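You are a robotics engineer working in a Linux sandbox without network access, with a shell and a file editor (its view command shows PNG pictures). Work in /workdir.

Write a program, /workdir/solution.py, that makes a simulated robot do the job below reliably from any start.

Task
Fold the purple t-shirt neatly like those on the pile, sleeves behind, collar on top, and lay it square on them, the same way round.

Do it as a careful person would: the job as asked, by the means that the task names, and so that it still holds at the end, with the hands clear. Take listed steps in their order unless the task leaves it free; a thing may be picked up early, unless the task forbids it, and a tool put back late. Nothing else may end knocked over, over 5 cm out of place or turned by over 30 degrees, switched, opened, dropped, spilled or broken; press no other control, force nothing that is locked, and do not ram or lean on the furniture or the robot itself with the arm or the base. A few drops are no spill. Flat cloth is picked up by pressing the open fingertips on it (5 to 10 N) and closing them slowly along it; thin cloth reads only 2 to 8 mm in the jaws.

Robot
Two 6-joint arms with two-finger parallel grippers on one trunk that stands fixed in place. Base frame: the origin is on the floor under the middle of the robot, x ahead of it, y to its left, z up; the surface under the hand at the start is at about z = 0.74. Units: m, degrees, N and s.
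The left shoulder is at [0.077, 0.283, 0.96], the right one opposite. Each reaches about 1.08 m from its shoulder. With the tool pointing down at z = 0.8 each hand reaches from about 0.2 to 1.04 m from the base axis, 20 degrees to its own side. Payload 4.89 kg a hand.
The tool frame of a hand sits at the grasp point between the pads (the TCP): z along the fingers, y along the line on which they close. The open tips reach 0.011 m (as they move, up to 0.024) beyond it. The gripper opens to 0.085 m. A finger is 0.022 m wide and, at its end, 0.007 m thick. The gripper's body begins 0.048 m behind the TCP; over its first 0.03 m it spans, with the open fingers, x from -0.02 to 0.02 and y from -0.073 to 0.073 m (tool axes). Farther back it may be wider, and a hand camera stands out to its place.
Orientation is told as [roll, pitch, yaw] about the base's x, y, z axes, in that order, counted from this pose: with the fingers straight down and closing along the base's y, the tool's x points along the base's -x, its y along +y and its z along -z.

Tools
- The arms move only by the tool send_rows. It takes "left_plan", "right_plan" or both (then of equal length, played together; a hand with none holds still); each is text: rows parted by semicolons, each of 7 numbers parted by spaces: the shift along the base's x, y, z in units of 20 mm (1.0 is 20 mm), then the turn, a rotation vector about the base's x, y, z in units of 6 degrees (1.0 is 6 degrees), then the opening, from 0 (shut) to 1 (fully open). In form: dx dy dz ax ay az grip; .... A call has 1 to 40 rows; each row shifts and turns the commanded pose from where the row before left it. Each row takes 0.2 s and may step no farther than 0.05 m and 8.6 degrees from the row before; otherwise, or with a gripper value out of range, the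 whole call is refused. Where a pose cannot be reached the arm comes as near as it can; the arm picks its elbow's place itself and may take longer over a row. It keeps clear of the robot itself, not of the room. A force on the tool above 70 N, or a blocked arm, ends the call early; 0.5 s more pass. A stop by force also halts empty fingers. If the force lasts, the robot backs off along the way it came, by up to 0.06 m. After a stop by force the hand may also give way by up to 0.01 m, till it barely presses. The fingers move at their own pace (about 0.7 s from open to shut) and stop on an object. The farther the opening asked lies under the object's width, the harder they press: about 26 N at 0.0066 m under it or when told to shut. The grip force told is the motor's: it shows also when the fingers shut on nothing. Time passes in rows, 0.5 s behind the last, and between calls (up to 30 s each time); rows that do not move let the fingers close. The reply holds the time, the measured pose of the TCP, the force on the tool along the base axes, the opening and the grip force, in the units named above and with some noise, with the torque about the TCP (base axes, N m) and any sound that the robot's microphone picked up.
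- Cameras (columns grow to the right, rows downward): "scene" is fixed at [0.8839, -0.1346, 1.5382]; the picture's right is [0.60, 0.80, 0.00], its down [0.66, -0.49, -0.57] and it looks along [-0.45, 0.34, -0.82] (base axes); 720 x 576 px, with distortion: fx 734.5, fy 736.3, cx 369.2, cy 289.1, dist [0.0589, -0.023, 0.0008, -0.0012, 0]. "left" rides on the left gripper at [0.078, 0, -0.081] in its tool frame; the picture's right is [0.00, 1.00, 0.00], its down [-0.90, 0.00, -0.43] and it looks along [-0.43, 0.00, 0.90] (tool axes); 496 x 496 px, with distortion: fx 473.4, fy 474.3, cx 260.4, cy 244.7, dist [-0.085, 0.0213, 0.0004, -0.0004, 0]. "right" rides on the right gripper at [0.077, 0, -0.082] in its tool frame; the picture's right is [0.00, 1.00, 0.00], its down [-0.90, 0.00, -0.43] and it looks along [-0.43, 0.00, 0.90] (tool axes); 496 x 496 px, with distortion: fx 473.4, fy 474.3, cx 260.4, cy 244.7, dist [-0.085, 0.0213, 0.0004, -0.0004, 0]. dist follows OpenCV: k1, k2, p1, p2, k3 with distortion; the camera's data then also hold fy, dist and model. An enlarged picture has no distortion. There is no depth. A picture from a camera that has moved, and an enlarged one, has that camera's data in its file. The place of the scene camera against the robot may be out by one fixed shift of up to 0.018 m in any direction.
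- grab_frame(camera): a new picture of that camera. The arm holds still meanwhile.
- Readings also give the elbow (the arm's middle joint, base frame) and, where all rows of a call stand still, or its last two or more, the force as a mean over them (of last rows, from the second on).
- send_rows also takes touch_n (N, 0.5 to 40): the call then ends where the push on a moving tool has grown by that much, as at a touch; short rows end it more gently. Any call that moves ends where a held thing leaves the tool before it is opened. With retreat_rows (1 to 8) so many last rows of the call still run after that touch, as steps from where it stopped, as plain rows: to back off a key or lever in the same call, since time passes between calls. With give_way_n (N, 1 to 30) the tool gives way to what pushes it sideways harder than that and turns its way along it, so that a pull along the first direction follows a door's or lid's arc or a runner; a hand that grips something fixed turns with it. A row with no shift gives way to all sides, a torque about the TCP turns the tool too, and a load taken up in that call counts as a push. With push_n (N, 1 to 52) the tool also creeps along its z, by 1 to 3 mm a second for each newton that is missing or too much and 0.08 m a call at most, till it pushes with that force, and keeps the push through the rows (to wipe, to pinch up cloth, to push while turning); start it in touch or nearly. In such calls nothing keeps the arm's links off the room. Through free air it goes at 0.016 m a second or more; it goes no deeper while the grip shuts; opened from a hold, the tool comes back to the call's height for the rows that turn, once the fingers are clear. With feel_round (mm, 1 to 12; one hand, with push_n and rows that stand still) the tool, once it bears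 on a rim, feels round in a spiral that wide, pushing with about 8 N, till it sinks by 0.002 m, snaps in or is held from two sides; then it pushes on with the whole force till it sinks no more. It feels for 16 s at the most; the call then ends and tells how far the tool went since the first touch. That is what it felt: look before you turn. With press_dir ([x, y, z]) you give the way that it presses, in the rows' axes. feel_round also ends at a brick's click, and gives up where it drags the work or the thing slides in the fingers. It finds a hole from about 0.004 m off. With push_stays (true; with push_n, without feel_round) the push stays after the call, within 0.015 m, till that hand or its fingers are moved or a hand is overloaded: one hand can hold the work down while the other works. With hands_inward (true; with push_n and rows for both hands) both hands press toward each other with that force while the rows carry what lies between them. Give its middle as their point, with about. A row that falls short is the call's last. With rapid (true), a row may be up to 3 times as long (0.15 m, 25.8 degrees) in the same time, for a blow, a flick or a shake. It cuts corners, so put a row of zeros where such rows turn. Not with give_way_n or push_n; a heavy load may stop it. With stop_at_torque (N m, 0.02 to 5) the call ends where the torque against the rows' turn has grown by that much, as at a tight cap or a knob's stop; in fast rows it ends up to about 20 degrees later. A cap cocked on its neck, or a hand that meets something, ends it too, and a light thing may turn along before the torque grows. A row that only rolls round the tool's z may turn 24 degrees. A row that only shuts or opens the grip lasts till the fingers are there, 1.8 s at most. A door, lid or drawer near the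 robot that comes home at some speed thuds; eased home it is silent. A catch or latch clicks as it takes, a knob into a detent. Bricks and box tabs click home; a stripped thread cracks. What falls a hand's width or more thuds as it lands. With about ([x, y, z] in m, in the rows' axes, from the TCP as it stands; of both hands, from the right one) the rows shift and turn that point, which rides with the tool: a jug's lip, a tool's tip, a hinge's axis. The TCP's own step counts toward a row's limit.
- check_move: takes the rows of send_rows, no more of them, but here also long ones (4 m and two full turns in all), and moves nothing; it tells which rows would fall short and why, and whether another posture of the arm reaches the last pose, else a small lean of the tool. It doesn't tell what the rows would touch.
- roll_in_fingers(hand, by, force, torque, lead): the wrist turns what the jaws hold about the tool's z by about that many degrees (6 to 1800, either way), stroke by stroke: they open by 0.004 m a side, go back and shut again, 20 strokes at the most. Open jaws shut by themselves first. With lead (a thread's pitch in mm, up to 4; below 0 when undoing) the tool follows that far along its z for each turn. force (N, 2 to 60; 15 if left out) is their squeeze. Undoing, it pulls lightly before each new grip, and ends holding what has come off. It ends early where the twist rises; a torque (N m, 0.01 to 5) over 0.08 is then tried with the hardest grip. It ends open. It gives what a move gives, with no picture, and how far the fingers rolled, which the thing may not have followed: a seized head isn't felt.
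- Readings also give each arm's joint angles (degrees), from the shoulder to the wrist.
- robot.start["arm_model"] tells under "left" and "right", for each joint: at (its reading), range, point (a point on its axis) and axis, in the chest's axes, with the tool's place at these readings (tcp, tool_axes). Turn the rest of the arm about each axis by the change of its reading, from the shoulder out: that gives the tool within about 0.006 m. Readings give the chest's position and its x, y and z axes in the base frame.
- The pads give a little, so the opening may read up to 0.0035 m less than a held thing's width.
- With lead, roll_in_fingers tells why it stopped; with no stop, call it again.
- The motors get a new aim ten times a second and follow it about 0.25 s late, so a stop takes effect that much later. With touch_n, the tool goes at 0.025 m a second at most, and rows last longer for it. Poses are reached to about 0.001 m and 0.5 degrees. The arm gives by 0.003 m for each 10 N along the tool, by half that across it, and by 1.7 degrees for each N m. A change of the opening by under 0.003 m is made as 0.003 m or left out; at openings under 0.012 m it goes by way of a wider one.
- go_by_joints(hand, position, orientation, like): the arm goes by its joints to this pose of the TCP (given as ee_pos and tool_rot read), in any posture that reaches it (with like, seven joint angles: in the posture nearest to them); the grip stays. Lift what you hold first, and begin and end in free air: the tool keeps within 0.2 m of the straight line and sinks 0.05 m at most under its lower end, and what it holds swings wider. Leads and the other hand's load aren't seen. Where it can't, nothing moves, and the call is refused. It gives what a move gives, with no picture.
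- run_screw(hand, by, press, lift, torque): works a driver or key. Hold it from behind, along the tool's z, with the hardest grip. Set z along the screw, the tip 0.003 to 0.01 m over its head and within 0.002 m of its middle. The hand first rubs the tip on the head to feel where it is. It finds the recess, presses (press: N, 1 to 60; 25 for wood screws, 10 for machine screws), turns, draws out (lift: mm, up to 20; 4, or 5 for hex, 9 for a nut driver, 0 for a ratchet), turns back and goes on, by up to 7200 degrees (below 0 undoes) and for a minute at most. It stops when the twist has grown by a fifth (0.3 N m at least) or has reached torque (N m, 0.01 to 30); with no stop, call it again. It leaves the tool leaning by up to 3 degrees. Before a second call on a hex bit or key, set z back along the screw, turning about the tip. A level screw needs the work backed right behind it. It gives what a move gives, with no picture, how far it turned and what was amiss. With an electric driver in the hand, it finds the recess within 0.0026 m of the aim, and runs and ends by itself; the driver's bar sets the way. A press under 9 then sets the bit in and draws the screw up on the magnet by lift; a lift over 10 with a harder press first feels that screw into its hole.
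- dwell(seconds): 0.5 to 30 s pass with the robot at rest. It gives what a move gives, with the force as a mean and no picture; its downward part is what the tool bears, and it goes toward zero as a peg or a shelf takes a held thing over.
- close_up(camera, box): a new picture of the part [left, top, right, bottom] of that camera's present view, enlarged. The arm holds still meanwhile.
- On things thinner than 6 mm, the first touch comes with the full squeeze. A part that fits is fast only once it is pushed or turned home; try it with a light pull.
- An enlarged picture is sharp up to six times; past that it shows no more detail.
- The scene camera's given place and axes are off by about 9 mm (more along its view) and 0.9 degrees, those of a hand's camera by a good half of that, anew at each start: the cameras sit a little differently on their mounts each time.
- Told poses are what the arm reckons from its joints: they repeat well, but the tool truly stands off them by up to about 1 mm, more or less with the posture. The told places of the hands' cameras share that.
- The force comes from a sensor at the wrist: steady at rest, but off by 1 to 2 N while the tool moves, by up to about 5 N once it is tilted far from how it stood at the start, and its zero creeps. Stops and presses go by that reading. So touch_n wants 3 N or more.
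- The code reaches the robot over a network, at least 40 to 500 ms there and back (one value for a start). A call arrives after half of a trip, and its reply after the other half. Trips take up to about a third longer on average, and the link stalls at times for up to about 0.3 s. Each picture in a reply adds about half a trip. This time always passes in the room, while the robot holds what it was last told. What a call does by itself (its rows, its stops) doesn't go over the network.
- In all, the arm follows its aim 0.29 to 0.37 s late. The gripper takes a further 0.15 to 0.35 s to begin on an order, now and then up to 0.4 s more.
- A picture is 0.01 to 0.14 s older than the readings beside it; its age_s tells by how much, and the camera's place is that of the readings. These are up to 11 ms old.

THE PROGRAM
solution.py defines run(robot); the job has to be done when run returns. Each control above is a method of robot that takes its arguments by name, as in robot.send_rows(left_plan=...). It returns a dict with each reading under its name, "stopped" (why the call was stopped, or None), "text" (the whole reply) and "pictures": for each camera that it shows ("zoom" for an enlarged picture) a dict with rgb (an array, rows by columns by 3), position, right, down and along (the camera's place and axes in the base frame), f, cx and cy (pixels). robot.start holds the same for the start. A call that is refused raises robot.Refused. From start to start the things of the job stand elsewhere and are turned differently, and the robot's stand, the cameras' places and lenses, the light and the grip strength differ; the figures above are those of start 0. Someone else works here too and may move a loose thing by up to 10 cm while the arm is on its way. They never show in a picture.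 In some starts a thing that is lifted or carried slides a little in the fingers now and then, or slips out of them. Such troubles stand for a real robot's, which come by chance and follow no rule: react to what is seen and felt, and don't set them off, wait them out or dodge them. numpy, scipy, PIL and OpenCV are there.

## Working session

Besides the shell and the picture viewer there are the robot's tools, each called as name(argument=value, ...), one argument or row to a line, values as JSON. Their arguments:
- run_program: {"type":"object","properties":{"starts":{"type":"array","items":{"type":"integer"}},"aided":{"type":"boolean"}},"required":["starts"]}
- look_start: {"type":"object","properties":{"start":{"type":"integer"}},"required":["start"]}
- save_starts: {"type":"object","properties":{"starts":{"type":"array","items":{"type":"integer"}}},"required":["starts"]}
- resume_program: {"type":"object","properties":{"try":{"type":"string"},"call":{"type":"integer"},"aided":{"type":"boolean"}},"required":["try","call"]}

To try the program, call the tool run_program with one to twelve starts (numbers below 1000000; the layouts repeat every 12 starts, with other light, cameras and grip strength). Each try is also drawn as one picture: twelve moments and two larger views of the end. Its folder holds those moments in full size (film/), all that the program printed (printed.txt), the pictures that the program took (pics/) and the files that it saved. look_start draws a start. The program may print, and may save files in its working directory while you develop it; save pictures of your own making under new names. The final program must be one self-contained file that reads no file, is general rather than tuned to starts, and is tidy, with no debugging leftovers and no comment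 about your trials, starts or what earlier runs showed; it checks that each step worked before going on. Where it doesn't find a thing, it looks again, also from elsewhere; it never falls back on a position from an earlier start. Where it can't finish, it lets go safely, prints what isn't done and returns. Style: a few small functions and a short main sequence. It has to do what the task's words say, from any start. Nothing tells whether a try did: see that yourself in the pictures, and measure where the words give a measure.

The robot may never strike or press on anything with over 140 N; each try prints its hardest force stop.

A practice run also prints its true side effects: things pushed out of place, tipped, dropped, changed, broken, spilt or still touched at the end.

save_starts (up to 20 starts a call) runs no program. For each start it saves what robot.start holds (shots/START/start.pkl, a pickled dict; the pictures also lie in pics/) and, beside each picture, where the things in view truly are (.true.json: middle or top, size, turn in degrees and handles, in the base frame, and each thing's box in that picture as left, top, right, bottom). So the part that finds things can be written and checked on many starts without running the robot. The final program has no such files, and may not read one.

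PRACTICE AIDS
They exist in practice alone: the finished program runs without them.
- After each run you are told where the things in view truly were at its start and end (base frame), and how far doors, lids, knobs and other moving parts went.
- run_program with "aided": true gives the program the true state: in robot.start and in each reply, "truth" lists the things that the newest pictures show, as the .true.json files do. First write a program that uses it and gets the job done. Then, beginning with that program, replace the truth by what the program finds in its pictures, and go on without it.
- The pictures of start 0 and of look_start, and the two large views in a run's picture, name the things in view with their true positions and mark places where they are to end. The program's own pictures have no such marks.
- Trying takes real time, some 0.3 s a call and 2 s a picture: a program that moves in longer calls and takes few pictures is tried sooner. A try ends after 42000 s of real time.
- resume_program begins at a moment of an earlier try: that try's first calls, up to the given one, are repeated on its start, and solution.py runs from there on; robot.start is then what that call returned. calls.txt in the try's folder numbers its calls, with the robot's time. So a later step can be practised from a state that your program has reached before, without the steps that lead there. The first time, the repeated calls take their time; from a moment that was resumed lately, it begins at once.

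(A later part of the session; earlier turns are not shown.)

```bash
cd /workdir/dev; cat p2_vision.py
```

```text
# ------------------------------------------------------------------ cameras

CELL = 0.001                        # maps of the table: rows run along x, columns along y
ORIGIN = np.array([0.1, -1.15])
MAP_SHAPE = (1150, 1950)

View = namedtuple("View", "rgb seen purple")


def places(cells):
    return ORIGIN + CELL * np.asarray(cells, float)


def cells(points):
    return np.clip(np.round((np.asarray(points) - ORIGIN) / CELL).astype(int), 0, np.array(MAP_SHAPE) - 1)


def grown(mask, margin):
    return cv2.distanceTransform(np.uint8(~mask), cv2.DIST_L2, 3) <= margin / CELL


def filled(polygon):
    return cv2.fillPoly(np.zeros(MAP_SHAPE, np.uint8), [np.int32(cells(polygon)[:, ::-1])], 1) > 0


def axes(picture):
    return np.array([picture["right"], picture["down"], picture["along"]])


def lens(picture):
    matrix = [[picture["f"], 0, picture["cx"]], [0, picture["fy"], picture["cy"]], [0, 0, 1]]
    return np.array(matrix), np.asarray(picture["dist"], float)


def corrected(picture, error):
    """The picture with its camera shifted and turned in its own axes."""
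    right, down, along = Rotation.from_rotvec(error[3:]).as_matrix() @ axes(picture)
    return dict(picture, position=picture["position"] + error[:3] @ axes(picture), right=right, down=down, along=along)


def finger_mask(picture, hand_pose, width):
    """The pixels that the fingers leave free."""
    free = np.zeros(picture["rgb"].shape[:2], np.uint8)
    free[2:-2, 2:-2] = 255
    tip = TIPS + 0.003 - 0.013 * (width / STROKE) ** 2
    for side in (-1, 1):
        box = [(x, side * (width / 2 + y), -z) for x in (-0.014, 0.014)
               for y, z in ((-0.003, tip), (0.014, tip), (-0.003, -0.03), (0.05, -0.02))]
        rays = (turn_of(hand_pose).apply(box) + tcp_of(hand_pose) - picture["position"]) @ axes(picture).T
        pixels = (rays / rays[:, 2:]) @ lens(picture)[0][:2].T
        cv2.fillConvexPoly(free, cv2.convexHull(np.int32(pixels)), 0)
    return free


def top_view(picture, height):
    """The picture as a map of the level plane at this height."""
    to_ray = axes(picture) @ np.column_stack([(0, CELL, 0), (CELL, 0, 0), np.append(ORIGIN, height) - picture["position"]])
    u, v = cv2.initUndistortRectifyMap(*lens(picture), None, np.linalg.inv(to_ray), MAP_SHAPE[::-1], cv2.CV_32FC1)
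    red, green, blue = cv2.split(np.log(cv2.GaussianBlur(np.float32(picture["rgb"]), (0, 0), 0.8) + 6))
    magenta = red + blue - 2 * green
    magenta -= np.percentile(magenta[(picture["free"] > 0) & (green >= np.percentile(green[picture["free"] > 0], 70))], 30)
    purple = np.float32((magenta > 0.2) & (blue > red - 0.25))
    seen = cv2.remap(picture["free"], u, v, cv2.INTER_LINEAR) == 255
    return View(cv2.remap(picture["rgb"], u, v, cv2.INTER_CUBIC), seen, seen & (cv2.remap(purple, u, v, cv2.INTER_LINEAR) > 0.5))


def mosaic(pictures, height):
    """One map from several pictures; the earlier ones count where they overlap."""
    rgb, seen, purple = top_view(pictures[0], height)
    for picture in pictures[1:]:
        view = top_view(picture, height)
        new, shared = view.seen & ~seen, view.seen & seen
        gain = (rgb[shared].sum() + 1) / (view.rgb[shared].sum() + 1)
        rgb[new], seen[new], purple[new] = np.minimum(view.rgb[new] * gain, 255), True, view.purple[new]
    return View(rgb, seen, purple)


def features(picture):
    grey = cv2.GaussianBlur(cv2.cvtColor(picture["rgb"], cv2.COLOR_RGB2GRAY), (0, 0), 0.7)
    sift = cv2.SIFT_create(1500, contrastThreshold=0.02, enable_precise_upscale=True)
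    keys, descriptors = sift.detectAndCompute(cv2.createCLAHE(3, (4, 4)).apply(grey), picture["free"])
    rays = cv2.undistortPoints(np.array([[key.pt] for key in keys]), *lens(picture))[:, 0]
    return np.column_stack([rays, np.ones(len(rays))]), descriptors


def crossing(a, b, rays_a, rays_b):
    """By how much matched rays of two pictures miss each other, where, and how far off."""
    da, db, base = rays_a @ axes(a), rays_b @ axes(b), b["position"] - a["position"]
    normal = np.cross(da, db)
    size = np.linalg.norm(normal, axis=1)
    along_a, along_b = (np.sum(np.cross(base, d) * normal, axis=1) / size ** 2 for d in (db, da))
    return normal @ base / size, a["position"] + da * along_a[:, None], np.hypot(along_a, along_b)


def mounting_error(pictures):
    """The correction of a hand camera that makes its pictures agree, and how many matches bear it out."""
    found, pairs = [features(picture) for picture in pictures], []
    for i, j in itertools.combinations(range(len(pictures)), 2):
        matches = [(a.queryIdx, a.trainIdx) for a, b in cv2.BFMatcher().knnMatch(found[i][1], found[j][1], 2)
                   if a.distance < 0.8 * b.distance]
        if matches:
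            rays_a, rays_b = (found[k][0][index] for k, index in zip((i, j), np.transpose(matches)))
            miss, point, distance = crossing(pictures[i], pictures[j], rays_a, rays_b)
            good = (abs(miss) < 0.025) & (abs(point[:, 2] - TABLE - 0.03) < 0.09)
            pairs.append((i, j, rays_a[good], rays_b[good], pictures[i]["f"] / distance[good]))
    spread = np.repeat([0.004, 0.008], 3)

    def misses(x):
        moved = [corrected(picture, x * spread) for picture in pictures]
        return np.concatenate([crossing(moved[i], moved[j], a, b)[0] * scale for i, j, a, b, scale in pairs] + [x / 2])

    fit = least_squares(misses, least_squares(misses, np.zeros(6), loss="soft_l1").x, loss="cauchy", f_scale=0.5)
    return fit.x * spread, np.sum(abs(fit.fun) < 1)


# ------------------------------------------------------------------ shapes on the table

class Frame(namedtuple("Frame", "origin axis")):
    """Coordinates on the table: along a shirt toward its collar, and to the left of that."""

    def world(self, local):
        return self.origin + np.asarray(local) @ [self.axis, left_of(self.axis)]

    def local(self, world):
        return (np.asarray(world) - self.origin) @ np.transpose([self.axis, left_of(self.axis)])


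class Pile(namedtuple("Pile", "frame length width")):
    def outline(self):
        return self.frame.world(np.array([(-1, -1), (-1, 1), (1, 1), (1, -1)]) * (self.length / 2, self.width / 2))


def blobs(mask, least):
    """The connected parts of a mask with at least this area, the largest first."""
    _, labels, stats, _ = cv2.connectedComponentsWithStats(np.uint8(mask))
    areas = stats[:, cv2.CC_STAT_AREA] * CELL ** 2
    return [labels == i for i in np.argsort(-areas) if i and areas[i] >= least]


def solid(mask):
    """The mask without specks and holes."""
    mask = cv2.morphologyEx(np.uint8(mask), cv2.MORPH_OPEN, np.ones((3, 3), np.uint8))
    outlines = cv2.findContours(mask, cv2.RETR_EXTERNAL, cv2.CHAIN_APPROX_NONE)[0]
    return cv2.drawContours(np.zeros_like(mask), [c for c in outlines if len(c) > 150], -1, 1, -1) > 0


def points_of(mask):
    return places(np.argwhere(mask))


def outline(mask):
    """The rim of a blob, counterclockwise, a point every 2 mm."""
    rim = max(cv2.findContours(np.uint8(mask), cv2.RETR_EXTERNAL, cv2.CHAIN_APPROX_NONE)[0], key=len)
    rim = gaussian_filter1d(places(rim[:, 0, ::-1]), 2, axis=0, mode="wrap")
    rim = rim if cv2.contourArea(np.float32(rim), oriented=True) > 0 else rim[::-1]
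    run = np.append(0, np.cumsum(np.linalg.norm(np.diff(rim, axis=0), axis=1)))
    return np.column_stack([np.interp(np.arange(0, run[-1], 0.002), run, c) for c in rim.T])


def flowers(view, region):
    """The orange centres of the prints within a region."""
    red, green, blue = cv2.split(np.float32(view.rgb) + 6)
    orange = region & (red > 2 * blue) & (green > 1.4 * blue)
    return [points_of(blob).mean(axis=0) for blob in blobs(orange, 0.00008)]


def print_on(view, cloth):
    """The white print on a piece of cloth."""
    _, green, blue = cv2.split(cv2.GaussianBlur(np.float32(view.rgb), (0, 0), 1.5) + 6)
    return (green / blue > 1.13 * np.median((green / blue)[cloth & view.purple])) & ~grown(~cloth, 0.006)


def petal_area(view, flower):
    """How much of a flower's petals shows."""
    return np.sum(print_on(view, solid(view.purple)) & grown(filled([flower]), 0.052)) * CELL ** 2


def box_around(points, axis, swing):
    """The tightest box around points whose length lies within `swing` degrees of `axis`."""
    best = None
    for angle in bearing(axis) + np.arange(-swing, swing + 0.1, 0.5):
        low, high = np.percentile(Frame(np.zeros(2), heading(angle)).local(points), [0.5, 99.5], axis=0)
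        if best is None or np.prod(high - low) < best[0]:
            best = np.prod(high - low), Frame(Frame(np.zeros(2), heading(angle)).world((low + high) / 2), heading(angle)), high - low
    return best[1], *best[2]


def chests(view, cloth):
    """A frame at each flower on the cloth, pointing away from the writing under it."""
    for flower in flowers(view, cloth):
        light = points_of(print_on(view, cloth & grown(filled([flower]), 0.12))) - flower
        script = light[abs(np.linalg.norm(light, axis=1) - 0.072) < 0.022]
        if len(script) >= 50:
            yield Frame(flower, -unit(script.mean(axis=0)))


def read_folded(cloth, frame):
    """The folded shirt around a chest's frame, as a Pile, and how well it fills its box."""
    points = points_of(cloth)[::7]
    for margin in (0.02, 0.008):
        local = frame.local(points)
        near = (abs(local[:, 0] - 0.03) < 0.115 + margin) & (abs(local[:, 1]) < 0.095 + margin)
        box, length, width = box_around(points[near], frame.axis, 12)
        frame = frame._replace(axis=box.axis)
    return Pile(box, length, width), near.sum() * 7 * CELL ** 2 / (length * width)


def table_edge(view, start, direction):
    """How far the table goes from a point, along the base's x or y: to the first sharp straight edge."""
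    level = np.log(cv2.GaussianBlur(np.float32(view.rgb).mean(axis=2), (0, 0), 1.5) + 6)
    level[~view.seen | grown(view.purple, 0.02)] = np.nan
    run = np.arange(0, 0.9, 0.002)
    grid = np.stack(np.meshgrid(run, np.arange(-0.2, 0.2, 0.004), indexing="ij"), axis=-1)
    rows, columns = np.moveaxis(cells(Frame(start, np.asarray(direction, float)).world(grid)), -1, 0)
    steps = level[rows[:-5], columns[:-5]] - level[rows[5:], columns[5:]]
    for distance, step, seen in zip(run, steps, view.seen[rows, columns]):
        step = step[~np.isnan(step)]
        if seen.mean() < 0.1 or len(step) > 20 and np.median(step) > 0.3:
            break
    return distance + 0.005


# ------------------------------------------------------------------ reading the loose shirt

LENGTH, HALF_WIDTH = 0.43, 0.155
HALF_SHAPE = [(0, HALF_WIDTH), (0.255, HALF_WIDTH), (0.25, 0.19), (0.335, 0.23), (0.39, 0.118), (LENGTH, 0.05), (0.415, 0.02)]
SHAPE = np.array(HALF_SHAPE + [(a, -b) for a, b in reversed(HALF_SHAPE)])
SAMPLES = points_of(filled(SHAPE + (0.5, 0)))[::37] - (0.5, 0)

Corner = namedtuple("Corner", "index place inward angle")
Lie = namedtuple("Lie", "frame hem span bluntness fit")


def bends(rim, reach):
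    """The inner angle at each point of a rim, between those that many points away, and the way that halves it."""
    back, ahead = (bearing((np.roll(rim, shift, axis=0) - rim).T) for shift in (reach, -reach))
    angle = (back - ahead) % 360
    return angle, heading(ahead + angle / 2).T


def corners(rim):
    """The convex corners of a rim."""
    angle, inward = bends(rim, 14)
    sharpest = np.min([np.roll(angle, shift) for shift in range(-12, 13)], axis=0)
    return [Corner(i, rim[i], inward[i], angle[i]) for i in np.flatnonzero((angle == sharpest) & (angle < 152))]


def stitching(view, rim):
    """For each point of a rim, how clearly a thin dark line runs beside it as on a hem."""
    grey = np.log(np.float32(view.rgb).mean(axis=2) + 6)
    along = np.roll(rim, -5, axis=0) - np.roll(rim, 5, axis=0)
    inward = left_of(along.T).T / np.linalg.norm(along, axis=1)[:, None]
    depths = np.arange(0.005, 0.0285, 0.001)
    rows, columns = np.moveaxis(np.float32((rim[:, None] + depths[:, None] * inward[:, None] - ORIGIN) / CELL), -1, 0)
    band = gaussian_filter1d(cv2.remap(grey, columns, rows, cv2.INTER_LINEAR), 4, axis=0, mode="wrap")
    dips = np.minimum(band[:, :-8], band[:, 8:]) - band[:, 4:-4]
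    return np.clip(dips[:, 2:-3].max(axis=1) / 0.05, 0, 1)


def stitched_edge(view, rim):
    """The two corners between which a crumpled shirt shows a straight piece of hem, if it does."""
    stitches, found = stitching(view, rim), []
    for a, b in itertools.permutations(corners(rim), 2):
        count, span = (b.index - a.index) % len(rim), np.linalg.norm(a.place - b.place)
        if 0.18 < span < 0.34 and count * 0.002 < 1.1 * span:
            found.append((np.roll(stitches, -a.index)[:count].mean(), [a, b]))
    score, pair = max(found, key=lambda item: item[0], default=(0, None))
    return pair if score > 0.68 else None


def best_fit(shirt, centre, axis):
    """The frame along this axis in which the flat shape agrees best with the shirt, and their overlap."""
    shifts = itertools.product(np.linspace(-0.03, 0.03, 5), np.linspace(-0.015, 0.015, 3))
    frames = [Frame(Frame(centre, axis).world(shift - SAMPLES.mean(axis=0)), axis) for shift in shifts]
    shared = [shirt[tuple(cells(frame.world(SAMPLES)).T)].sum() for frame in frames]
    return frames[np.argmax(shared)], max(shared) / (np.count_nonzero(shirt) / 37 + len(SAMPLES) - max(shared))


def read_lie(view, shirt):
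    """How the shirt lies, judged by its outline and the hem's stitching; None while it is too crumpled."""
    rim, centre = outline(shirt), points_of(shirt).mean(axis=0)
    stitches, found = stitching(view, rim), []
    frames, fits = zip(*(best_fit(shirt, centre, heading(angle)) for angle in range(0, 360, 5)))
    for frame, fit, peak in zip(frames, fits, maximum_filter1d(fits, 9, mode="wrap")):
        a, b = (np.argmax(frame.local(rim) @ (-1, 0.8 * side)) for side in (1, -1))
        span = np.linalg.norm(rim[a] - rim[b])
        if fit == peak > 0.6 and 0.17 < span < 0.34:
            score = fit + 0.35 * np.roll(stitches, -a)[:(b - a) % len(rim)].mean()
            found.append((score, Lie(frame, rim[[a, b]], span, bends(rim, 25)[0][[a, b]].max(), fit)))
    score, lie = max(found, key=lambda item: item[0], default=(0, None))
    return lie if score > 0.87 else None
```

```bash
cd /workdir/dev; head -c 29000 p3_task.py
```

```text
# ------------------------------------------------------------------ looking

PARK = {hand: pose((0.42, 0.42 * SIDE[hand]), 1.13, 0, 1) for hand in HANDS}


def view_pose(hand, target, height, back, yaw):
    """The pose from which a hand's camera looks at a place on the table."""
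    target = np.append(target, TABLE)
    eye = target + np.append(-back * heading(yaw), height)
    while True:
        sight = target - eye
        tilt = np.degrees(np.arctan(sight[:2] / -sight[2])) - 25.5 * heading(yaw)
        p = pose(eye, eye[2], yaw, 1, tilt)
        p[:3] -= turn_of(p).apply((-0.078, 0, 0.081 + TIPS))
        if arm_span(hand, p) < REACH:
            return p
        eye = eye + 0.01 * unit(SHOULDER[hand] + (0.2, 0, 0.3) - eye)


class Cameras:
    """Takes pictures with the hand cameras, corrected for the way they sit on their mounts."""

    def __init__(self, arms):
        self.arms, self.error = arms, dict.fromkeys(HANDS, np.zeros(6))

    def grab(self, hand):
        picture = self.arms.robot.grab_frame(camera=hand)["pictures"][hand]
        free = finger_mask(picture, self.arms.at(hand), self.arms.readings[hand + "_gripper_width"])
        return corrected(dict(picture, free=free), self.error[hand])

    def look(self, target, hand=None, height=0.6, back=0.1, yaw=0):
        hand = hand or ("left" if target[1] > -0.08 else "right")
        poses = dict(PARK, **{hand: view_pose(hand, target, height, back, yaw)})
        if hand == "left" and target[1] < -0.08:
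            poses["right"] = pose((0.42, target[1] - 0.36), 1.13, 0, 1)
        self.arms.move({name: [p] for name, p in poses.items()})
        return self.grab(hand)

    def calibrate(self, target):
        for hand in HANDS:
            views = ((0.58, 0.05, 0), (0.36, 0.1, 55), (0.33, 0.22, 0), (0.36, 0.1, -55), (0.33, 0, 0))
            error, support = mounting_error([self.look(target, hand, *view) for view in views])
            if support > 60:
                self.error[hand] = self.error[hand] + error

    def survey(self, pictures, height, ignore=None):
        """A map from these pictures and from more of wherever purple cloth runs out of sight."""
        pictures = list(pictures)
        for _ in range(4):
            view = mosaic(pictures, height)
            cloth = solid(view.purple if ignore is None else view.purple & ~ignore)
            cut = blobs(cloth & grown(~view.seen, 0.004), 0.00003)
            if not cut:
                break
            pictures.append(self.look(points_of(cut[0]).mean(axis=0)))
        return mosaic(pictures, height)


class Table:
    """Knows where the pile and the free work space are, and finds the loose shirt."""

    def __init__(self, cameras):
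        self.cameras, self.pile, self.pile_top, self.loaded = cameras, None, TABLE + 0.03, False
        pictures = []
        for targets in ([(0.58, 0.28), (0.58, -0.28)], [(0.8, 0.1), (0.6, 0.55), (0.75, -0.5)]):
            pictures += [cameras.look(target, height=0.68, back=0.16) for target in targets]
            view = cameras.survey(pictures, self.pile_top)
            self.pile = self.pile_in(view)
            shirt = self.shirt_in(view) if self.pile else None
            if shirt is not None:
                break
        else:
            raise Mishap("the loose shirt and the pile were not both found")
        self.shirt_place = points_of(shirt).mean(axis=0)
        cameras.calibrate(self.shirt_place)
        _, self.pile_top, self.petals, _ = self.top_of_pile()
        self.find_pile()
        view = mosaic([cameras.look(target, height=0.68, back=0.16) for target in [(0.55, 0.28), (0.55, -0.1)]], TABLE)
        self.near = self.shirt_place[0] - table_edge(view, self.shirt_place, (-1, 0))
        self.left = self.shirt_place[1] + table_edge(view, self.shirt_place, (0, 1))
        note("table", self.pile, self.pile_top, self.near, self.left, self.site())

    @staticmethod
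    def pile_in(view):
        cloth = solid(view.purple)
        found = [read_folded(cloth, chest) for chest in chests(view, cloth)]
        pile, fill = max(found, key=lambda item: item[1], default=(None, 0))
        return pile if fill > 0.9 else None

    def pile_mask(self, margin):
        return grown(filled(self.pile.outline()), margin)

    def shirt_in(self, view):
        return next(iter(blobs(solid(view.purple & ~self.pile_mask(0.025)), 0.012)), None)

    def top_of_pile(self):
        """Place, height and area of the topmost flower at the pile, from two sights of it, and the picture from above."""
        for height in (0.45, 0.65):
            pictures = [self.cameras.look(self.pile.frame.origin, "right", height, back) for back in (0.22, 0.02)]
            views = [top_view(picture, self.pile_top) for picture in pictures]
            marks = [flowers(view, self.pile_mask(0.08) & solid(view.purple)) for view in views]
            if all(marks):
                break
        else:
            raise Mishap("no shirt shows its front on the pile")
        slopes = [(mark[0] - picture["position"][:2]) / (picture["position"][2] - self.pile_top)
                  for mark, picture in zip(marks, pictures)]
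        rise = (marks[0][0] - marks[1][0]) @ (slopes[0] - slopes[1]) / np.sum((slopes[0] - slopes[1]) ** 2)
        flower, top = marks[1][0] - rise * slopes[1], self.pile_top + rise
        return flower, top, petal_area(top_view(pictures[1], top), flower), pictures[1]

    def find_pile(self):
        """Measure the pile where it is now."""
        for height in (0.45, 0.65):
            picture = self.cameras.look(self.pile.frame.origin, "right", height, 0.02)
            pile = self.pile_in(top_view(picture, self.pile_top - 0.003))
            if pile:
                self.pile = pile
                return
        raise Mishap("the pile is not to be seen")

    def site(self):
        """Where the hem is to lie when the shirt is spread beside the pile, its collar toward the robot."""
        x = np.clip(0.82, self.near + 0.465, self.near + 0.57)
        rim = points_of(self.pile_mask(0.05))
        clear = np.max(rim[:, 1] + np.where(rim[:, 0] < x - 0.23, 0.22, HALF_WIDTH))
        return np.array([x, max(clear, min(max(0.04, x - 0.78), self.left - 0.24))])

    def run(self, angle=0):
        """The way along which the shirt is draped: straight ahead to the site, or across the free space."""
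        x, y = self.site()
        if angle:
            x, y = max(x, 0.82), min(y, self.left - 0.42)
        back, right = {0: (0.46, 0), 58: (0.435, 0.19), 72: (0.335, 0.23)}[angle]
        return Frame(np.array([x - back, y - right]), heading(angle))

    def find_shirt(self, height=0.005):
        """A map and the shirt's mask in it, which is None if the shirt has been laid on the pile."""
        for target in (self.shirt_place, self.site() + (-0.25, 0.15), self.site() + (-0.25, -0.3), self.pile.frame.origin):
            view = self.cameras.survey([self.cameras.look(target)], TABLE + height, self.pile_mask(0.045))
            shirt = self.shirt_in(view)
            if shirt is not None:
                self.shirt_place = points_of(shirt).mean(axis=0)
                return view, shirt
        if self.loaded:
            return view, None
        raise Mishap("the shirt is out of sight")


# ------------------------------------------------------------------ handling cloth

OPENING = 0.038     # with which the fingertips are set on thin cloth
HANG = TABLE + 0.45

Grasp = namedtuple("Grasp", "pose sweep")


def grasp_at(hand, xy, yaw, opening=OPENING):
    """Fingertips on the table, leaning and turned as far as the reach needs, but so that both stay level."""
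    for turn in sorted(range(-60, 61, 10), key=abs):
        for tilt in sorted(range(-36, 37, 2), key=abs):
            p = pose(xy, TABLE + 0.011 * abs(np.sin(np.radians(tilt))), yaw + turn, opening / STROKE, tilt * heading(yaw + turn))
            if arm_span(hand, raised(p, 0.03)) < REACH:
                return Grasp(p, np.zeros(3))
    raise Mishap("the cloth is out of reach")


def edge_grasp(hand, edge, inward, about_yaw, bite=0.021, opening=OPENING, slant=0):
    """One finger stays on the cloth, `bite` from its edge; the other sweeps the edge up against it."""
    yaw = about_yaw + (bearing(inward) - about_yaw) % 180 - 90
    half, rise = opening / 2 * heading(slant)
    p = grasp_at(hand, edge + (bite - half) * inward, yaw, opening).pose
    p[4:6] += slant * inward
    return Grasp(raised(p, rise), np.append((half - 0.004) * inward, -rise))


def closing(start, sweep, steps):
    """Poses that wait for the push and then shut the jaws; the hand follows late and sinks on, as the jaws lag."""
    poses = []
    for row in range(2 - steps, steps + 5):
        shut, moved = np.clip(row / steps, 0, 1), max(0, (row - 1) / steps)
        poses.append(start + [*min(moved, 1) * sweep[:2], moved * sweep[2], 0.8 * (row % 2), 0, 0, -shut * start[6]])
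    return poses


def pinch(arms, grasps, push=7):
    """Press the open fingertips on the cloth and close them slowly along it; a hand that misses bites deeper."""
    arms.move({hand: [raised(grasp.pose, 0.06)] for hand, grasp in grasps.items()})
    steps = 7 + round(max(-grasp.sweep[2] for grasp in grasps.values()) / 0.0022)
    for deeper in (0, 0.5):
        arms.move({hand: [raised(shifted(grasp.pose, deeper * grasp.sweep[:2]), z) for z in (0.03, 0.007)]
                   for hand, grasp in grasps.items()})
        arms.move({hand: closing(arms.at(hand), grasp.sweep, steps) for hand, grasp in grasps.items()}, push_n=push)
        grasps = {hand: grasp for hand, grasp in grasps.items() if not arms.holds(hand)}
        if not grasps:
            return
        note("missed", list(grasps))
        arms.move({hand: [gripping(raised(arms.at(hand), 0.03), grasp.pose[6])] for hand, grasp in grasps.items()})
    raise Mishap("the fingers did not catch the cloth")


def can_follow(arms, grasps, paths):
    return arms.can({hand: [raised(grasp.pose, 0.06), grasp.pose] + paths[hand] for hand, grasp in grasps.items()})


def check_hold(arms, hands):
    if not all(arms.holds(hand) for hand in hands):
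        raise Mishap("the cloth has slipped from the fingers")


def let_go(arms, wipes, thick=False):
    """Open the hands and wipe the edges that stood in their jaws down flat, along the given ways."""
    check_hold(arms, wipes)
    grip, shifts = (0.65, (0.023, 0.023)) if thick else (0.3, (0.011, 0.011))    # many layers need room to unroll
    paths = {}
    for hand, wipe in wipes.items():
        opened = [shifted(gripping(arms.at(hand), grip), shift * unit(wipe)) for shift in shifts]
        paths[hand] = opened + [raised(shifted(opened[-1], wipe), z) for z in (0, 0.02, 0.04)]
    arms.move(paths, 0.022)
    with suppress(Mishap):
        arms.move({hand: [raised(arms.at(hand), 0.12)] for hand in wipes})


def open_and_park(arms):
    """Open the hands and take them away, the farther one first, since the other may be under its arm."""
    arms.move({hand: [gripping(raised(arms.at(hand), z), 0.5) for z in (0, 0, 0.02)] for hand in HANDS})
    for hand in sorted(HANDS, key=lambda hand: -arms.at(hand)[0]):
        with suppress(Mishap):
            arms.move({hand: [raised(arms.at(hand), max(0, 0.95 - arms.at(hand)[2])), PARK[hand]]})


def put_down(arms, table):
    """Lay down what hangs from the hands, in place if it has hardly left the table, else on the free space."""
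    held = [hand for hand in HANDS if arms.holds(hand) and arms.at(hand)[2] > TABLE + 0.04]
    places, paths = [arms.at(hand)[:2] for hand in held], {}
    in_place = all(arms.at(hand)[2] < TABLE + 0.2 and not table.pile_mask(0.03)[tuple(cells(arms.at(hand)[:2]))] for hand in held)
    for hand in held:
        here, across = arms.at(hand), SIDE[hand] * np.linalg.norm(places[0] - places[-1]) / 2
        yaw = here[3] - hand_line(places) if len(held) == 2 else 0
        drape = [pose(table.site() + (along, across), z, yaw, 0) for along, z in ((-0.4, HANG), (-0.04, TABLE + 0.03))]
        paths[hand] = [raised(here, TABLE + 0.03 - here[2])] if in_place else [raised(here, max(0, HANG - 0.1 - here[2])), *drape]
    with suppress(Mishap):
        if len(held) == 1 and not in_place:
            free, = set(HANDS) - set(held)
            arms.move({free: [gripping(raised(arms.at(free), z), 0.5) for z in (0, 0.04)] + [PARK[free]]})
        if held:
            arms.move(paths)
    if not in_place:
        table.shirt_place = table.site() - (0.22, 0)
    with suppress(Mishap):
        open_and_park(arms)


# ------------------------------------------------------------------ spreading

Hold = namedtuple("Hold", "kind places run flips")


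def hand_line(places):
    """By how much the line from the right hand's place to the left one's is turned from the base's y."""
    return (bearing(places[0] - places[1]) + 90) % 360 - 180


def drape_plan(hold, width=None):
    """The grasps of a hold, and the hands' paths from there: six poses up to where the shirt hangs, three down."""
    run, yaw, gap = hold.run, hand_line(hold.places), np.linalg.norm(hold.places[0] - hold.places[1])
    turn = -90 * np.copysign(1, yaw + bearing(run.axis)) if hold.flips else 0
    end = 0.46 + 0.085 * run.axis[1]    # across the table there is room to drag tucked corners out
    stations = [(*run.world((along, 0)), z, bearing(run.axis), width or min(gap, 0.38) - 0.015)
                for along, z in ((0.12, HANG), (0, HANG - 0.015), (0.4, TABLE + 0.036), (end, TABLE + 0.011))]
    stations[:1] = np.linspace((*np.mean(hold.places, axis=0), TABLE + 0.1, yaw, gap - 0.005), stations[0], 6)
    grasps = {hand: edge_grasp(hand, place - 0.011 * heading(yaw), heading(yaw), yaw + turn) if hold.flips else grasp_at(hand, place, yaw)
              for hand, place in zip(HANDS, hold.places)}
    return grasps, {hand: [pose((x, y) + SIDE[hand] * apart / 2 * heading(angle + 90), z, angle + turn, 0)
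                           for x, y, z, angle, apart in stations] for hand in HANDS}


def can_take(arms, table, hold):
    """Whether the hands can pinch the places of a hold and go through with it."""
    on_table = all(x > table.near + 0.012 and y < table.left - 0.012 for x, y in hold.places)
    if on_table and abs(hand_line(hold.places)) < 130 and np.linalg.norm(hold.places[0] - hold.places[1]) > 0.16:
        with suppress(Mishap):
            return can_follow(arms, *drape_plan(hold))
    return False


def lay_out(arms, table, hold):
    """Lift the shirt by two places, stretch it between the hands and drape it along a run on the table."""
    grasps, paths = drape_plan(hold)
    pinch(arms, grasps)
    arms.move({hand: path[:6] for hand, path in paths.items()})
    arms.move({hand: path[5:6] for hand, path in drape_plan(hold, 0.4)[1].items()}, touch_n=3)
    check_hold(arms, HANDS)
    width = np.linalg.norm(arms.at("left")[:2] - arms.at("right")[:2]) - 0.002
    arms.move({hand: path[6:] for hand, path in drape_plan(hold, width)[1].items()})
    let_go(arms, {hand: hold.run.world((0.03, 0) if hold.flips else (0.005, 0.03 * SIDE[hand])) - hold.run.origin for hand in HANDS})
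    table.shirt_place = np.mean([path[-1][:2] for path in paths.values()], axis=0) - 0.2 * hold.run.axis


def face_up(view, shirt):
    return np.sum(print_on(view, shirt)) * CELL ** 2 > 0.0009


def in_order(places):
    """Two places in the order of the hands that are to take them."""
    return sorted(places, key=lambda place: -bearing(place + (0.6, 0)))


def shoulder_holds(table, rim, chest, tolerance):
    """Holds on the shoulders, if the rim runs near enough to where the chest's frame puts them."""
    distances = np.linalg.norm(rim - chest.world([[(0.11, 0.11)], [(0.11, -0.11)]]), axis=2)
    places = in_order(rim[distances.argmin(axis=1)] - 0.022 * chest.axis)
    return [Hold("shoulders", places, table.run(angle), False) for angle in (72, 0) if distances.min(axis=1).max() < tolerance]


def tip_holds(table, rim, last, lost):
    """Holds on two sharp corners far apart: first those of a hold that was just lost, never the two let go last."""
    pairs = [pair for pair in itertools.combinations(corners(rim), 2) if np.linalg.norm(pair[0].place - pair[1].place) < 0.38
             and not (last and all(last.run.local(tip.place)[0] > 0.4 for tip in pair))]
    pairs.sort(key=lambda pair: 0.001 * (pair[0].angle + pair[1].angle) - np.linalg.norm(pair[0].place - pair[1].place))
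    pairs = [in_order([tip.place + 0.021 * tip.inward for tip in pair]) for pair in pairs]
    if lost:
        pairs.sort(key=lambda pair: min(0.13, np.linalg.norm(np.subtract(pair, lost.places), axis=1).sum()))
    return [Hold("tips", pair, table.run(angle), False) for pair in pairs for angle in (58, 0)]


def holds_on(table, view, shirt, lie, last, lost):
    """Ways to lift the shirt, the most useful first, and of another kind than the last hold where that can be."""
    rim, up = outline(shirt), face_up(view, shirt)
    found = [hold for chest in chests(view, shirt) for hold in shoulder_holds(table, rim, chest, 0.03)]
    if lie:
        hem = lie.hem + [0.011 * (lie.frame.axis - side * left_of(lie.frame.axis)) for side in (1, -1)]
        chest = Frame(lie.frame.world((0.29, 0)), lie.frame.axis)
        found = [Hold("hem", hem[::1 if up else -1], table.run(), up)] + found + shoulder_holds(table, rim, chest, 0.1)
    elif edge := stitched_edge(view, rim):
        ends = [tip.place + 0.016 * tip.inward for tip in edge]
        found += [Hold("edge", ends[::1 if flips else -1], table.run(), flips) for flips in (up, not up)]
    return [hold for hold in found if not last or hold.kind != last.kind] + tip_holds(table, rim, last, lost)


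def drag_out(arms, table, place, level):
    """Lift the shirt with one hand and drape it on the free space."""
    hand = "left" if place[1] > 0.05 else "right"
    open_and_park(arms)
    grasp = grasp_at(hand, place, 0)
    pinch(arms, {hand: grasp._replace(pose=raised(grasp.pose, level - TABLE))})
    arms.move({hand: [raised(arms.at(hand), 0.25)]})
    put_down(arms, table)


def lies_flat(view, shirt, lie):
    """Whether the shirt lies open on its face, at full length, with its collar toward the robot."""
    length = np.ptp(lie.frame.local(outline(shirt))[:, 0])
    is_open = lie.fit > 0.87 and lie.span > 0.265 and lie.bluntness < 128 and length > 0.424
    return is_open and lie.frame.axis[0] < -0.96 and not face_up(view, shirt)


def spread(arms, table, rounds):
    """Drape the shirt until it lies flat; returns its frame and mask."""
    last, hold, failures = None, None, 0
    for attempt in rounds:
        view, shirt = table.find_shirt()
        try:
            if shirt is None:
                note("offpile", attempt)
                drag_out(arms, table, table.pile.frame.world((0.07 - 0.05 * (failures % 3), 0)), table.pile_top + 0.02)
                continue
            lie = read_lie(view, shirt)
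            if lie and lies_flat(view, shirt, lie):
                note("spread", attempt, lie, view, shirt, None)
                table.loaded = False
                return shirt_frame(shirt, lie.frame), shirt
            holds = holds_on(table, view, shirt, lie, last, lost=hold if failures else None)
            hold = next(itertools.islice((h for h in holds if can_take(arms, table, h)), failures // 2, None), None)
            note("spread", attempt, lie, view, shirt, hold or "drag")
            if hold:
                lay_out(arms, table, hold)
            else:
                inner = points_of(shirt & ~grown(~shirt, 0.018))
                drag_out(arms, table, inner[np.argmin(np.linalg.norm(inner - table.site() + (0.25, 0), axis=1))], TABLE + 0.01)
            last, failures = hold, 0
        except Mishap as mishap:
            note("mishap", mishap)
            put_down(arms, table)
            failures += 1
    raise Mishap("the shirt did not come to lie flat")


# ------------------------------------------------------------------ folding

def collar_of(shirt, frame):
    """The middle between the collar's two tips or, if they don't both show, that of the shirt's top."""
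    points = frame.local(points_of(shirt))
    top = points[points[:, 0] > points[:, 0].max() - 0.03]
    tips = [tip for tip in frame.local([corner.place for corner in corners(outline(shirt))]) if tip[0] > top[:, 0].min() - 0.01]
    middles = [(a + b) / 2 for a, b in itertools.combinations(tips, 2) if 0.08 < abs(a[1] - b[1]) < 0.12]
    return frame.world(max(middles, key=lambda middle: middle[0], default=top.mean(axis=0)))


def shirt_frame(shirt, frame):
    """The frame from the middle of the hem through the middles of the body and the collar."""
    points = points_of(shirt)[::3]
    waist = points[abs(frame.local(points)[:, 0] - 0.11) < 0.08].mean(axis=0)
    frame = Frame(waist, unit(collar_of(shirt, frame) - waist))
    return Frame(frame.world((np.percentile(frame.local(points)[:, 0], 0.6), 0)), frame.axis)


def edge_at(local, across, share):
    """Where cloth ends along the shirt (share near 0: the hem's end, near 100: the collar's) at a place across it."""
    along = local[abs(local[:, 1] - across) < 0.011, 0]
    if len(along) < 100:
        raise Mishap("the shirt is folded too narrow")
    return np.percentile(along, share)


def arches(starts, goals, duck):
    """Paths that carry cloth over to the goals in low arches; the right wrist ducks under the left arm by `duck` degrees."""
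    paths = {}
    for hand, goal in goals.items():
        way = np.concatenate([goal - starts[hand][:3], np.zeros(4)])
        bow = np.array([0, 0, 0.36 * np.linalg.norm(way[:2]), 0, 0, duck * (hand == "right"), 0])
        paths[hand] = [gripping(starts[hand], 0) + way * (1 - np.cos(turn)) / 2 + bow * np.sin(turn)
                       for turn in np.linspace(0, np.pi, 11)[1:]]
    return paths


def turn_over(arms, grasps, goals, duck=0):
    """Pinch the cloth, carry it over to the goals and wipe it down there."""
    pinch(arms, grasps)
    arms.move(arches({hand: arms.at(hand) for hand in HANDS}, goals, duck))
    let_go(arms, dict.fromkeys(HANDS, 0.03 * unit(goals["right"][:2] - grasps["right"].pose[:2])))


def side_plan(frame, edges, side, half_width):
    """The grasps on one side's edge, and the goals that mirror them in the crease."""
    if side > 0:
        slant, short, height = (0, 0), (0.008, 0.02), (0.016, 0.016)
    else:   # the second sleeve comes to lie on the first, and the left arm passes over the right one
        slant, short, height = (10, 0), (0.018, 0.033), (0.016, 0.034)
    grasps, goals = {}, {}
    for i, (hand, (along, across)) in enumerate(zip(HANDS, edges)):
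        grasps[hand] = edge_grasp(hand, frame.world((along, side * across)), -side * left_of(frame.axis), 0, slant=slant[i])
        goals[hand] = np.append(frame.world((along, side * (2 * half_width - across + short[i]))), TABLE + height[i])
    lean = np.clip(1.5 * grasps["left"].pose[4], 0, 34)     # keeps the right wrist under the left forearm
    grasps["right"].pose[[2, 4]] += 0.011 * heading(lean)[1], lean
    return grasps, goals


def fold_side(arms, frame, shirt, side, half_width):
    """Fold one side onto the back: the left hand takes the hem's corner, the right one the sleeve, as far out as it can."""
    rim = frame.local(outline(shirt)) * (1, side)
    corner = rim[np.argmax(np.where(abs(rim[:, 0] - 0.018) < 0.004, rim[:, 1], -1))]
    along, across = rim[np.argmax(np.where(rim[:, 0] > 0.285, rim @ (0.15, 1), -1))]
    for farthest, duck in itertools.product((0.25, 0.2, 0.17), (0, 20, 35)):
        grasps, goals = side_plan(frame, [corner, (along - 0.012, min(across, farthest))], side, half_width)
        if can_follow(arms, grasps, arches({hand: grasps[hand].pose for hand in HANDS}, goals, duck)):
            note("side", side, duck, corner, np.array([along - 0.012, min(across, farthest)]), goals["left"][:2], goals["right"][:2], frame)
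            return turn_over(arms, grasps, goals, duck)
    raise Mishap("the hands cannot both reach the shirt's side")


def fold_hem(arms, frame, shirt, length):
    """Fold the lower half onto the back of the upper one."""
    local = frame.local(points_of(shirt))
    top = np.percentile(local[:, 0], 99.9)
    low, high = (np.percentile(local[abs(local[:, 0] - top + below) < 0.02, 1], [99, 1]).mean() for below in (0.39, 0.07))
    across = {hand: -0.068 * SIDE[hand] for hand in HANDS}
    hem = {hand: edge_at(local, low + across[hand], 0.7) for hand in HANDS}
    grasps = {hand: edge_grasp(hand, frame.world((hem[hand], low + across[hand])), frame.axis, -90 * SIDE[hand]) for hand in HANDS}
    along = 2 * (top - length) - (hem["left"] + hem["right"]) / 2 - 0.035
    along = max(along, top - 0.083)     # the hem has to be within the bite of the fingers that lift the shoulders
    goals = {hand: np.append(frame.world((along, high + across[hand])), TABLE + 0.022) for hand in HANDS}
    note("hem", top, low, high, hem, goals, frame)
    turn_over(arms, grasps, goals)


def measure(shirt, frame, lengths, widths):
    """The box around the folded shirt, which has to be of about these sizes and to fill it."""
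    box, length, width = box_around(points_of(shirt)[::5], frame.axis, 16)
    fill = shirt.sum() * CELL ** 2 / (length * width)
    note("measure", np.round([length, width, fill, bearing(box.axis)], 3), box.local(collar_of(shirt, box)).round(3))
    if not (lengths[0] < length < lengths[1] and widths[0] < width < widths[1] and fill > 0.9):
        raise Mishap("a fold is not neat")
    return Pile(box, length, width)


def fold(arms, table, frame, shirt):
    """Fold the sides in and the hem up; returns the folded shirt's box and mask."""
    length, width = table.pile.length + 0.027, table.pile.width + 0.001
    for side in (1, -1):
        fold_side(arms, frame, shirt, side, width / 2)
        shirt = table.find_shirt(0.008)[1]
    strip = measure(shirt, frame, (0.39, 0.46), (width - 0.02, width + 0.028))
    fold_hem(arms, strip.frame, shirt, length)
    shirt = table.find_shirt(0.012)[1]
    return measure(shirt, strip.frame, (length - 0.027, length + 0.012), (width - 0.016, width + 0.03)), shirt


# ------------------------------------------------------------------ stacking

def carry_plan(hand, table, folded, shirt, slant, trail):
    """A hand's grasp through all layers at a shoulder, and its path up and onto the pile."""
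    box, pile = folded.frame, table.pile.frame
    across = SIDE[hand] * (folded.width / 2 - 0.019)
    edge = edge_at(box.local(points_of(shirt)), -across, 99)
    bite = 0.063
    hang = edge - bite + folded.length / 2
    lean = leaned(hand, pose(pile.world((hang - folded.length / 2, across)), table.pile_top + 0.03, 0, 0))[4:6] @ left_of(pile.axis)
    turn = 90 * SIDE[hand] * (1 if abs(lean) > 20 else -1)
    grasp = edge_grasp(hand, box.world((edge, -across)), -box.axis, turn, bite, (bite + 0.012) / heading(slant)[0], slant)
    grasp.pose[[2, 4, 5]] += 0.011 * abs(heading(lean)[1]), *-lean * left_of(box.axis)
    up = [(0.3 * hang, 0.5 * hang), (0.55 * hang, hang + 0.01), (0.7 * hang, hang + 0.085)]
    down = [(-0.02, hang + 0.05, 1), (-0.02, hang, 1), (0.03, hang - 0.02, 1), (0.5 * hang + 0.01, 0.65 * hang + 0.01, 0.5),
            (0.8 * hang + 0.005, 0.3 * hang + 0.015, 0), (hang + 0.008, 0.03, 0)]
    path = [pose(box.world((edge - bite - along, -across)), TABLE + z, grasp.pose[3], 0, -lean * left_of(box.axis)) for along, z in up]
    path += [pose(pile.world((along - folded.length / 2 - 0.012, across - 0.002)), table.pile_top + z, bearing(pile.axis) + turn, 0,
                  lean * left_of(pile.axis) - share * trail * pile.axis) for along, z, share in down]
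    return grasp, path


def carry_plans(arms, table, folded, shirt):
    """The grasps and paths of both hands, with the fingers slanted as far as the robot's own body lets them."""
    for slant, trail in itertools.product((26, 20), (0, 32, 42)):
        plans = zip(*(carry_plan(hand, table, folded, shirt, slant, trail) for hand in HANDS))
        grasps, paths = (dict(zip(HANDS, part)) for part in plans)
        if can_follow(arms, grasps, paths):
            note("stack", (slant, trail), grasps)
            return grasps, paths
    raise Mishap("the hands cannot both reach the pile")


def all_layers_held(arms, table, box):
    """With the collar's end lifted, both jaws have to be filled, and no camera on the outside may see a layer left lying."""
    for hand in HANDS:
        cloth = Frame(arms.at(hand)[:2], box.axis).local(points_of(top_view(table.cameras.grab(hand), TABLE).purple))
        left_lying = np.sum((abs(cloth[:, 0] - 0.07) < 0.038) & (abs(cloth[:, 1]) < 0.18)) * CELL ** 2
        outside = SIDE[hand] * arms.at(hand)[3] < 0
        note("layers", hand, round(left_lying * 1e6), arms.readings[hand + "_gripper_width"] * 1000)
        if outside and left_lying > 0.0002 or arms.readings[hand + "_gripper_width"] < 0.003:
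            return False
    return T
```

```bash
cd /workdir/dev; tail -c +29001 p3_task.py
```

```text
rue


def lift(arms, table, folded, shirt):
    """Take up the collar's end with all its layers, else put it back and try again; returns the hands' paths from there."""
    for _ in range(3):
        grasps, paths = carry_plans(arms, table, folded, shirt)
        pinch(arms, grasps, push=10)
        arms.move({hand: path[:1] for hand, path in paths.items()})
        note("lift")
        if all_layers_held(arms, table, folded.frame):
            return {hand: path[1:] for hand, path in paths.items()}
        arms.move({hand: [pose(grasp.pose[:2] + grasp.sweep[:2] + 0.008 * folded.frame.axis, TABLE + 0.025, grasp.pose[3], 0, paths[hand][0][4:6])]
                   for hand, grasp in grasps.items()}, 0.025)
        let_go(arms, dict.fromkeys(HANDS, 0.07 * folded.frame.axis), thick=True)
        note("back")
        shirt = table.find_shirt(0.012)[1]
        folded = measure(shirt, folded.frame, (folded.length - 0.02, folded.length + 0.02), (folded.width - 0.015, folded.width + 0.015))
    raise Mishap("the fingers did not take all layers")


def wipe_shoulder(arms, table, held):
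    """Wipe the cloth flat with the right hand where the left one held it and could not follow through."""
    axis = table.pile.frame.axis
    start = pose(held[:2] - 0.035 * axis, held[2] + 0.018, bearing(axis) + 90, 0.2)
    end = raised(shifted(start, 0.12 * axis), -0.019)
    arms.move({"left": [PARK["left"]]})
    arms.move({"right": [raised(start, 0.1), raised(start, 0.03)]})
    arms.move({"right": [start, end, raised(end, 0.06)]}, 0.022)


def stack(arms, table, folded, shirt):
    """Lift the folded shirt by its shoulders, which turns it face up, and drape it on the pile."""
    table.find_pile()
    paths, axis = lift(arms, table, folded, shirt), table.pile.frame.axis
    table.loaded = True
    arms.move({hand: path[:3] for hand, path in paths.items()})
    check_hold(arms, HANDS)
    note("over")
    arms.move({hand: path[3:] for hand, path in paths.items()}, 0.025)
    let_go(arms, dict.fromkeys(HANDS, 0.07 * axis), thick=True)
    if np.linalg.norm(arms.at("left")[:2] - paths["left"][-1][:2] - 0.093 * axis) > 0.02:
        note("rewipe")
        wipe_shoulder(arms, table, paths["left"][-1])


def stroke(arms, table, flower):
    """Press the open fingertips on the chest and draw it a little toward the collar."""
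    axis = table.pile.frame.axis
    start = pose(flower + 0.05 * axis, table.pile_top + 0.016, bearing(axis), 1)
    arms.move({"right": [raised(start, 0.08), start]})
    arms.move({"right": [shifted(start, along * axis) for along in np.clip(np.arange(-9, 7) * 0.004, 0, 0.016)]}, push_n=4)
    arms.move({"right": [raised(arms.at("right"), 0.08)]})


def finish(arms, table):
    """Smooth the shirt on the pile while it is creased or short; then it has to lie square, with its print in place."""
    pile = table.pile
    half = np.array([pile.length, pile.width]) / 2
    for strokes_left in (3, 2, 1, 0):
        note("done")
        flower, top, petals, picture = table.top_of_pile()
        cloth = max(blobs(solid(top_view(picture, table.pile_top + 0.02).purple), 0.001), key=lambda blob: np.sum(blob & table.pile_mask(0)))
        local, showing = pile.frame.local(points_of(cloth)), petals / table.petals
        overhang, (along, across) = local[:, 0].max() - half[0], pile.frame.local(flower)
        fill = cloth.sum() * CELL ** 2 / np.prod(box_around(points_of(cloth)[::5], pile.frame.axis, 12)[1:])
        note("final", np.round([along, across, top - table.pile_top, showing, overhang, fill], 3), local.min(axis=0).round(3), local.max(axis=0).round(3))
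        if not strokes_left or top < table.pile_top + 0.012 or overhang > (0.007 if showing > 0.86 else 0.018):
            break
        stroke(arms, table, flower)
    if not (abs(along + 0.026) < 0.02 and abs(across) < 0.022 and 0.012 < top - table.pile_top < 0.048 and showing > 0.8):
        raise Mishap("the shirt does not lie smooth and square on the pile")
    if fill < 0.955 or np.any(local.min(axis=0) < -half - (0.022, 0.028)) or np.any(local.max(axis=0) > half + (0.033, 0.027)):
        raise Mishap("the shirt sticks out over the edge of the pile")


def fold_onto_pile(arms, table):
    """Do the job, and begin it anew from wherever the shirt lies if a step fails."""
    rounds = iter(range(ROUNDS))
    for tries_left in reversed(range(TRIES)):
        try:
            frame, shirt = spread(arms, table, rounds)
            folded, shirt = fold(arms, table, frame, shirt)
            stack(arms, table, folded, shirt)
            return finish(arms, table)
        except Mishap as mishap:
            note("mishap", mishap)
            put_down(arms, table)
            if not tries_left:
                raise


def run(robot):
    arms = Arms(robot)
    try:
        fold_onto_pile(arms, Table(Cameras(arms)))
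    except Mishap as mishap:
        print(f"Not done: the shirt does not lie neatly folded on the pile ({mishap}).")
    with suppress(Mishap):
        open_and_park(arms)
```

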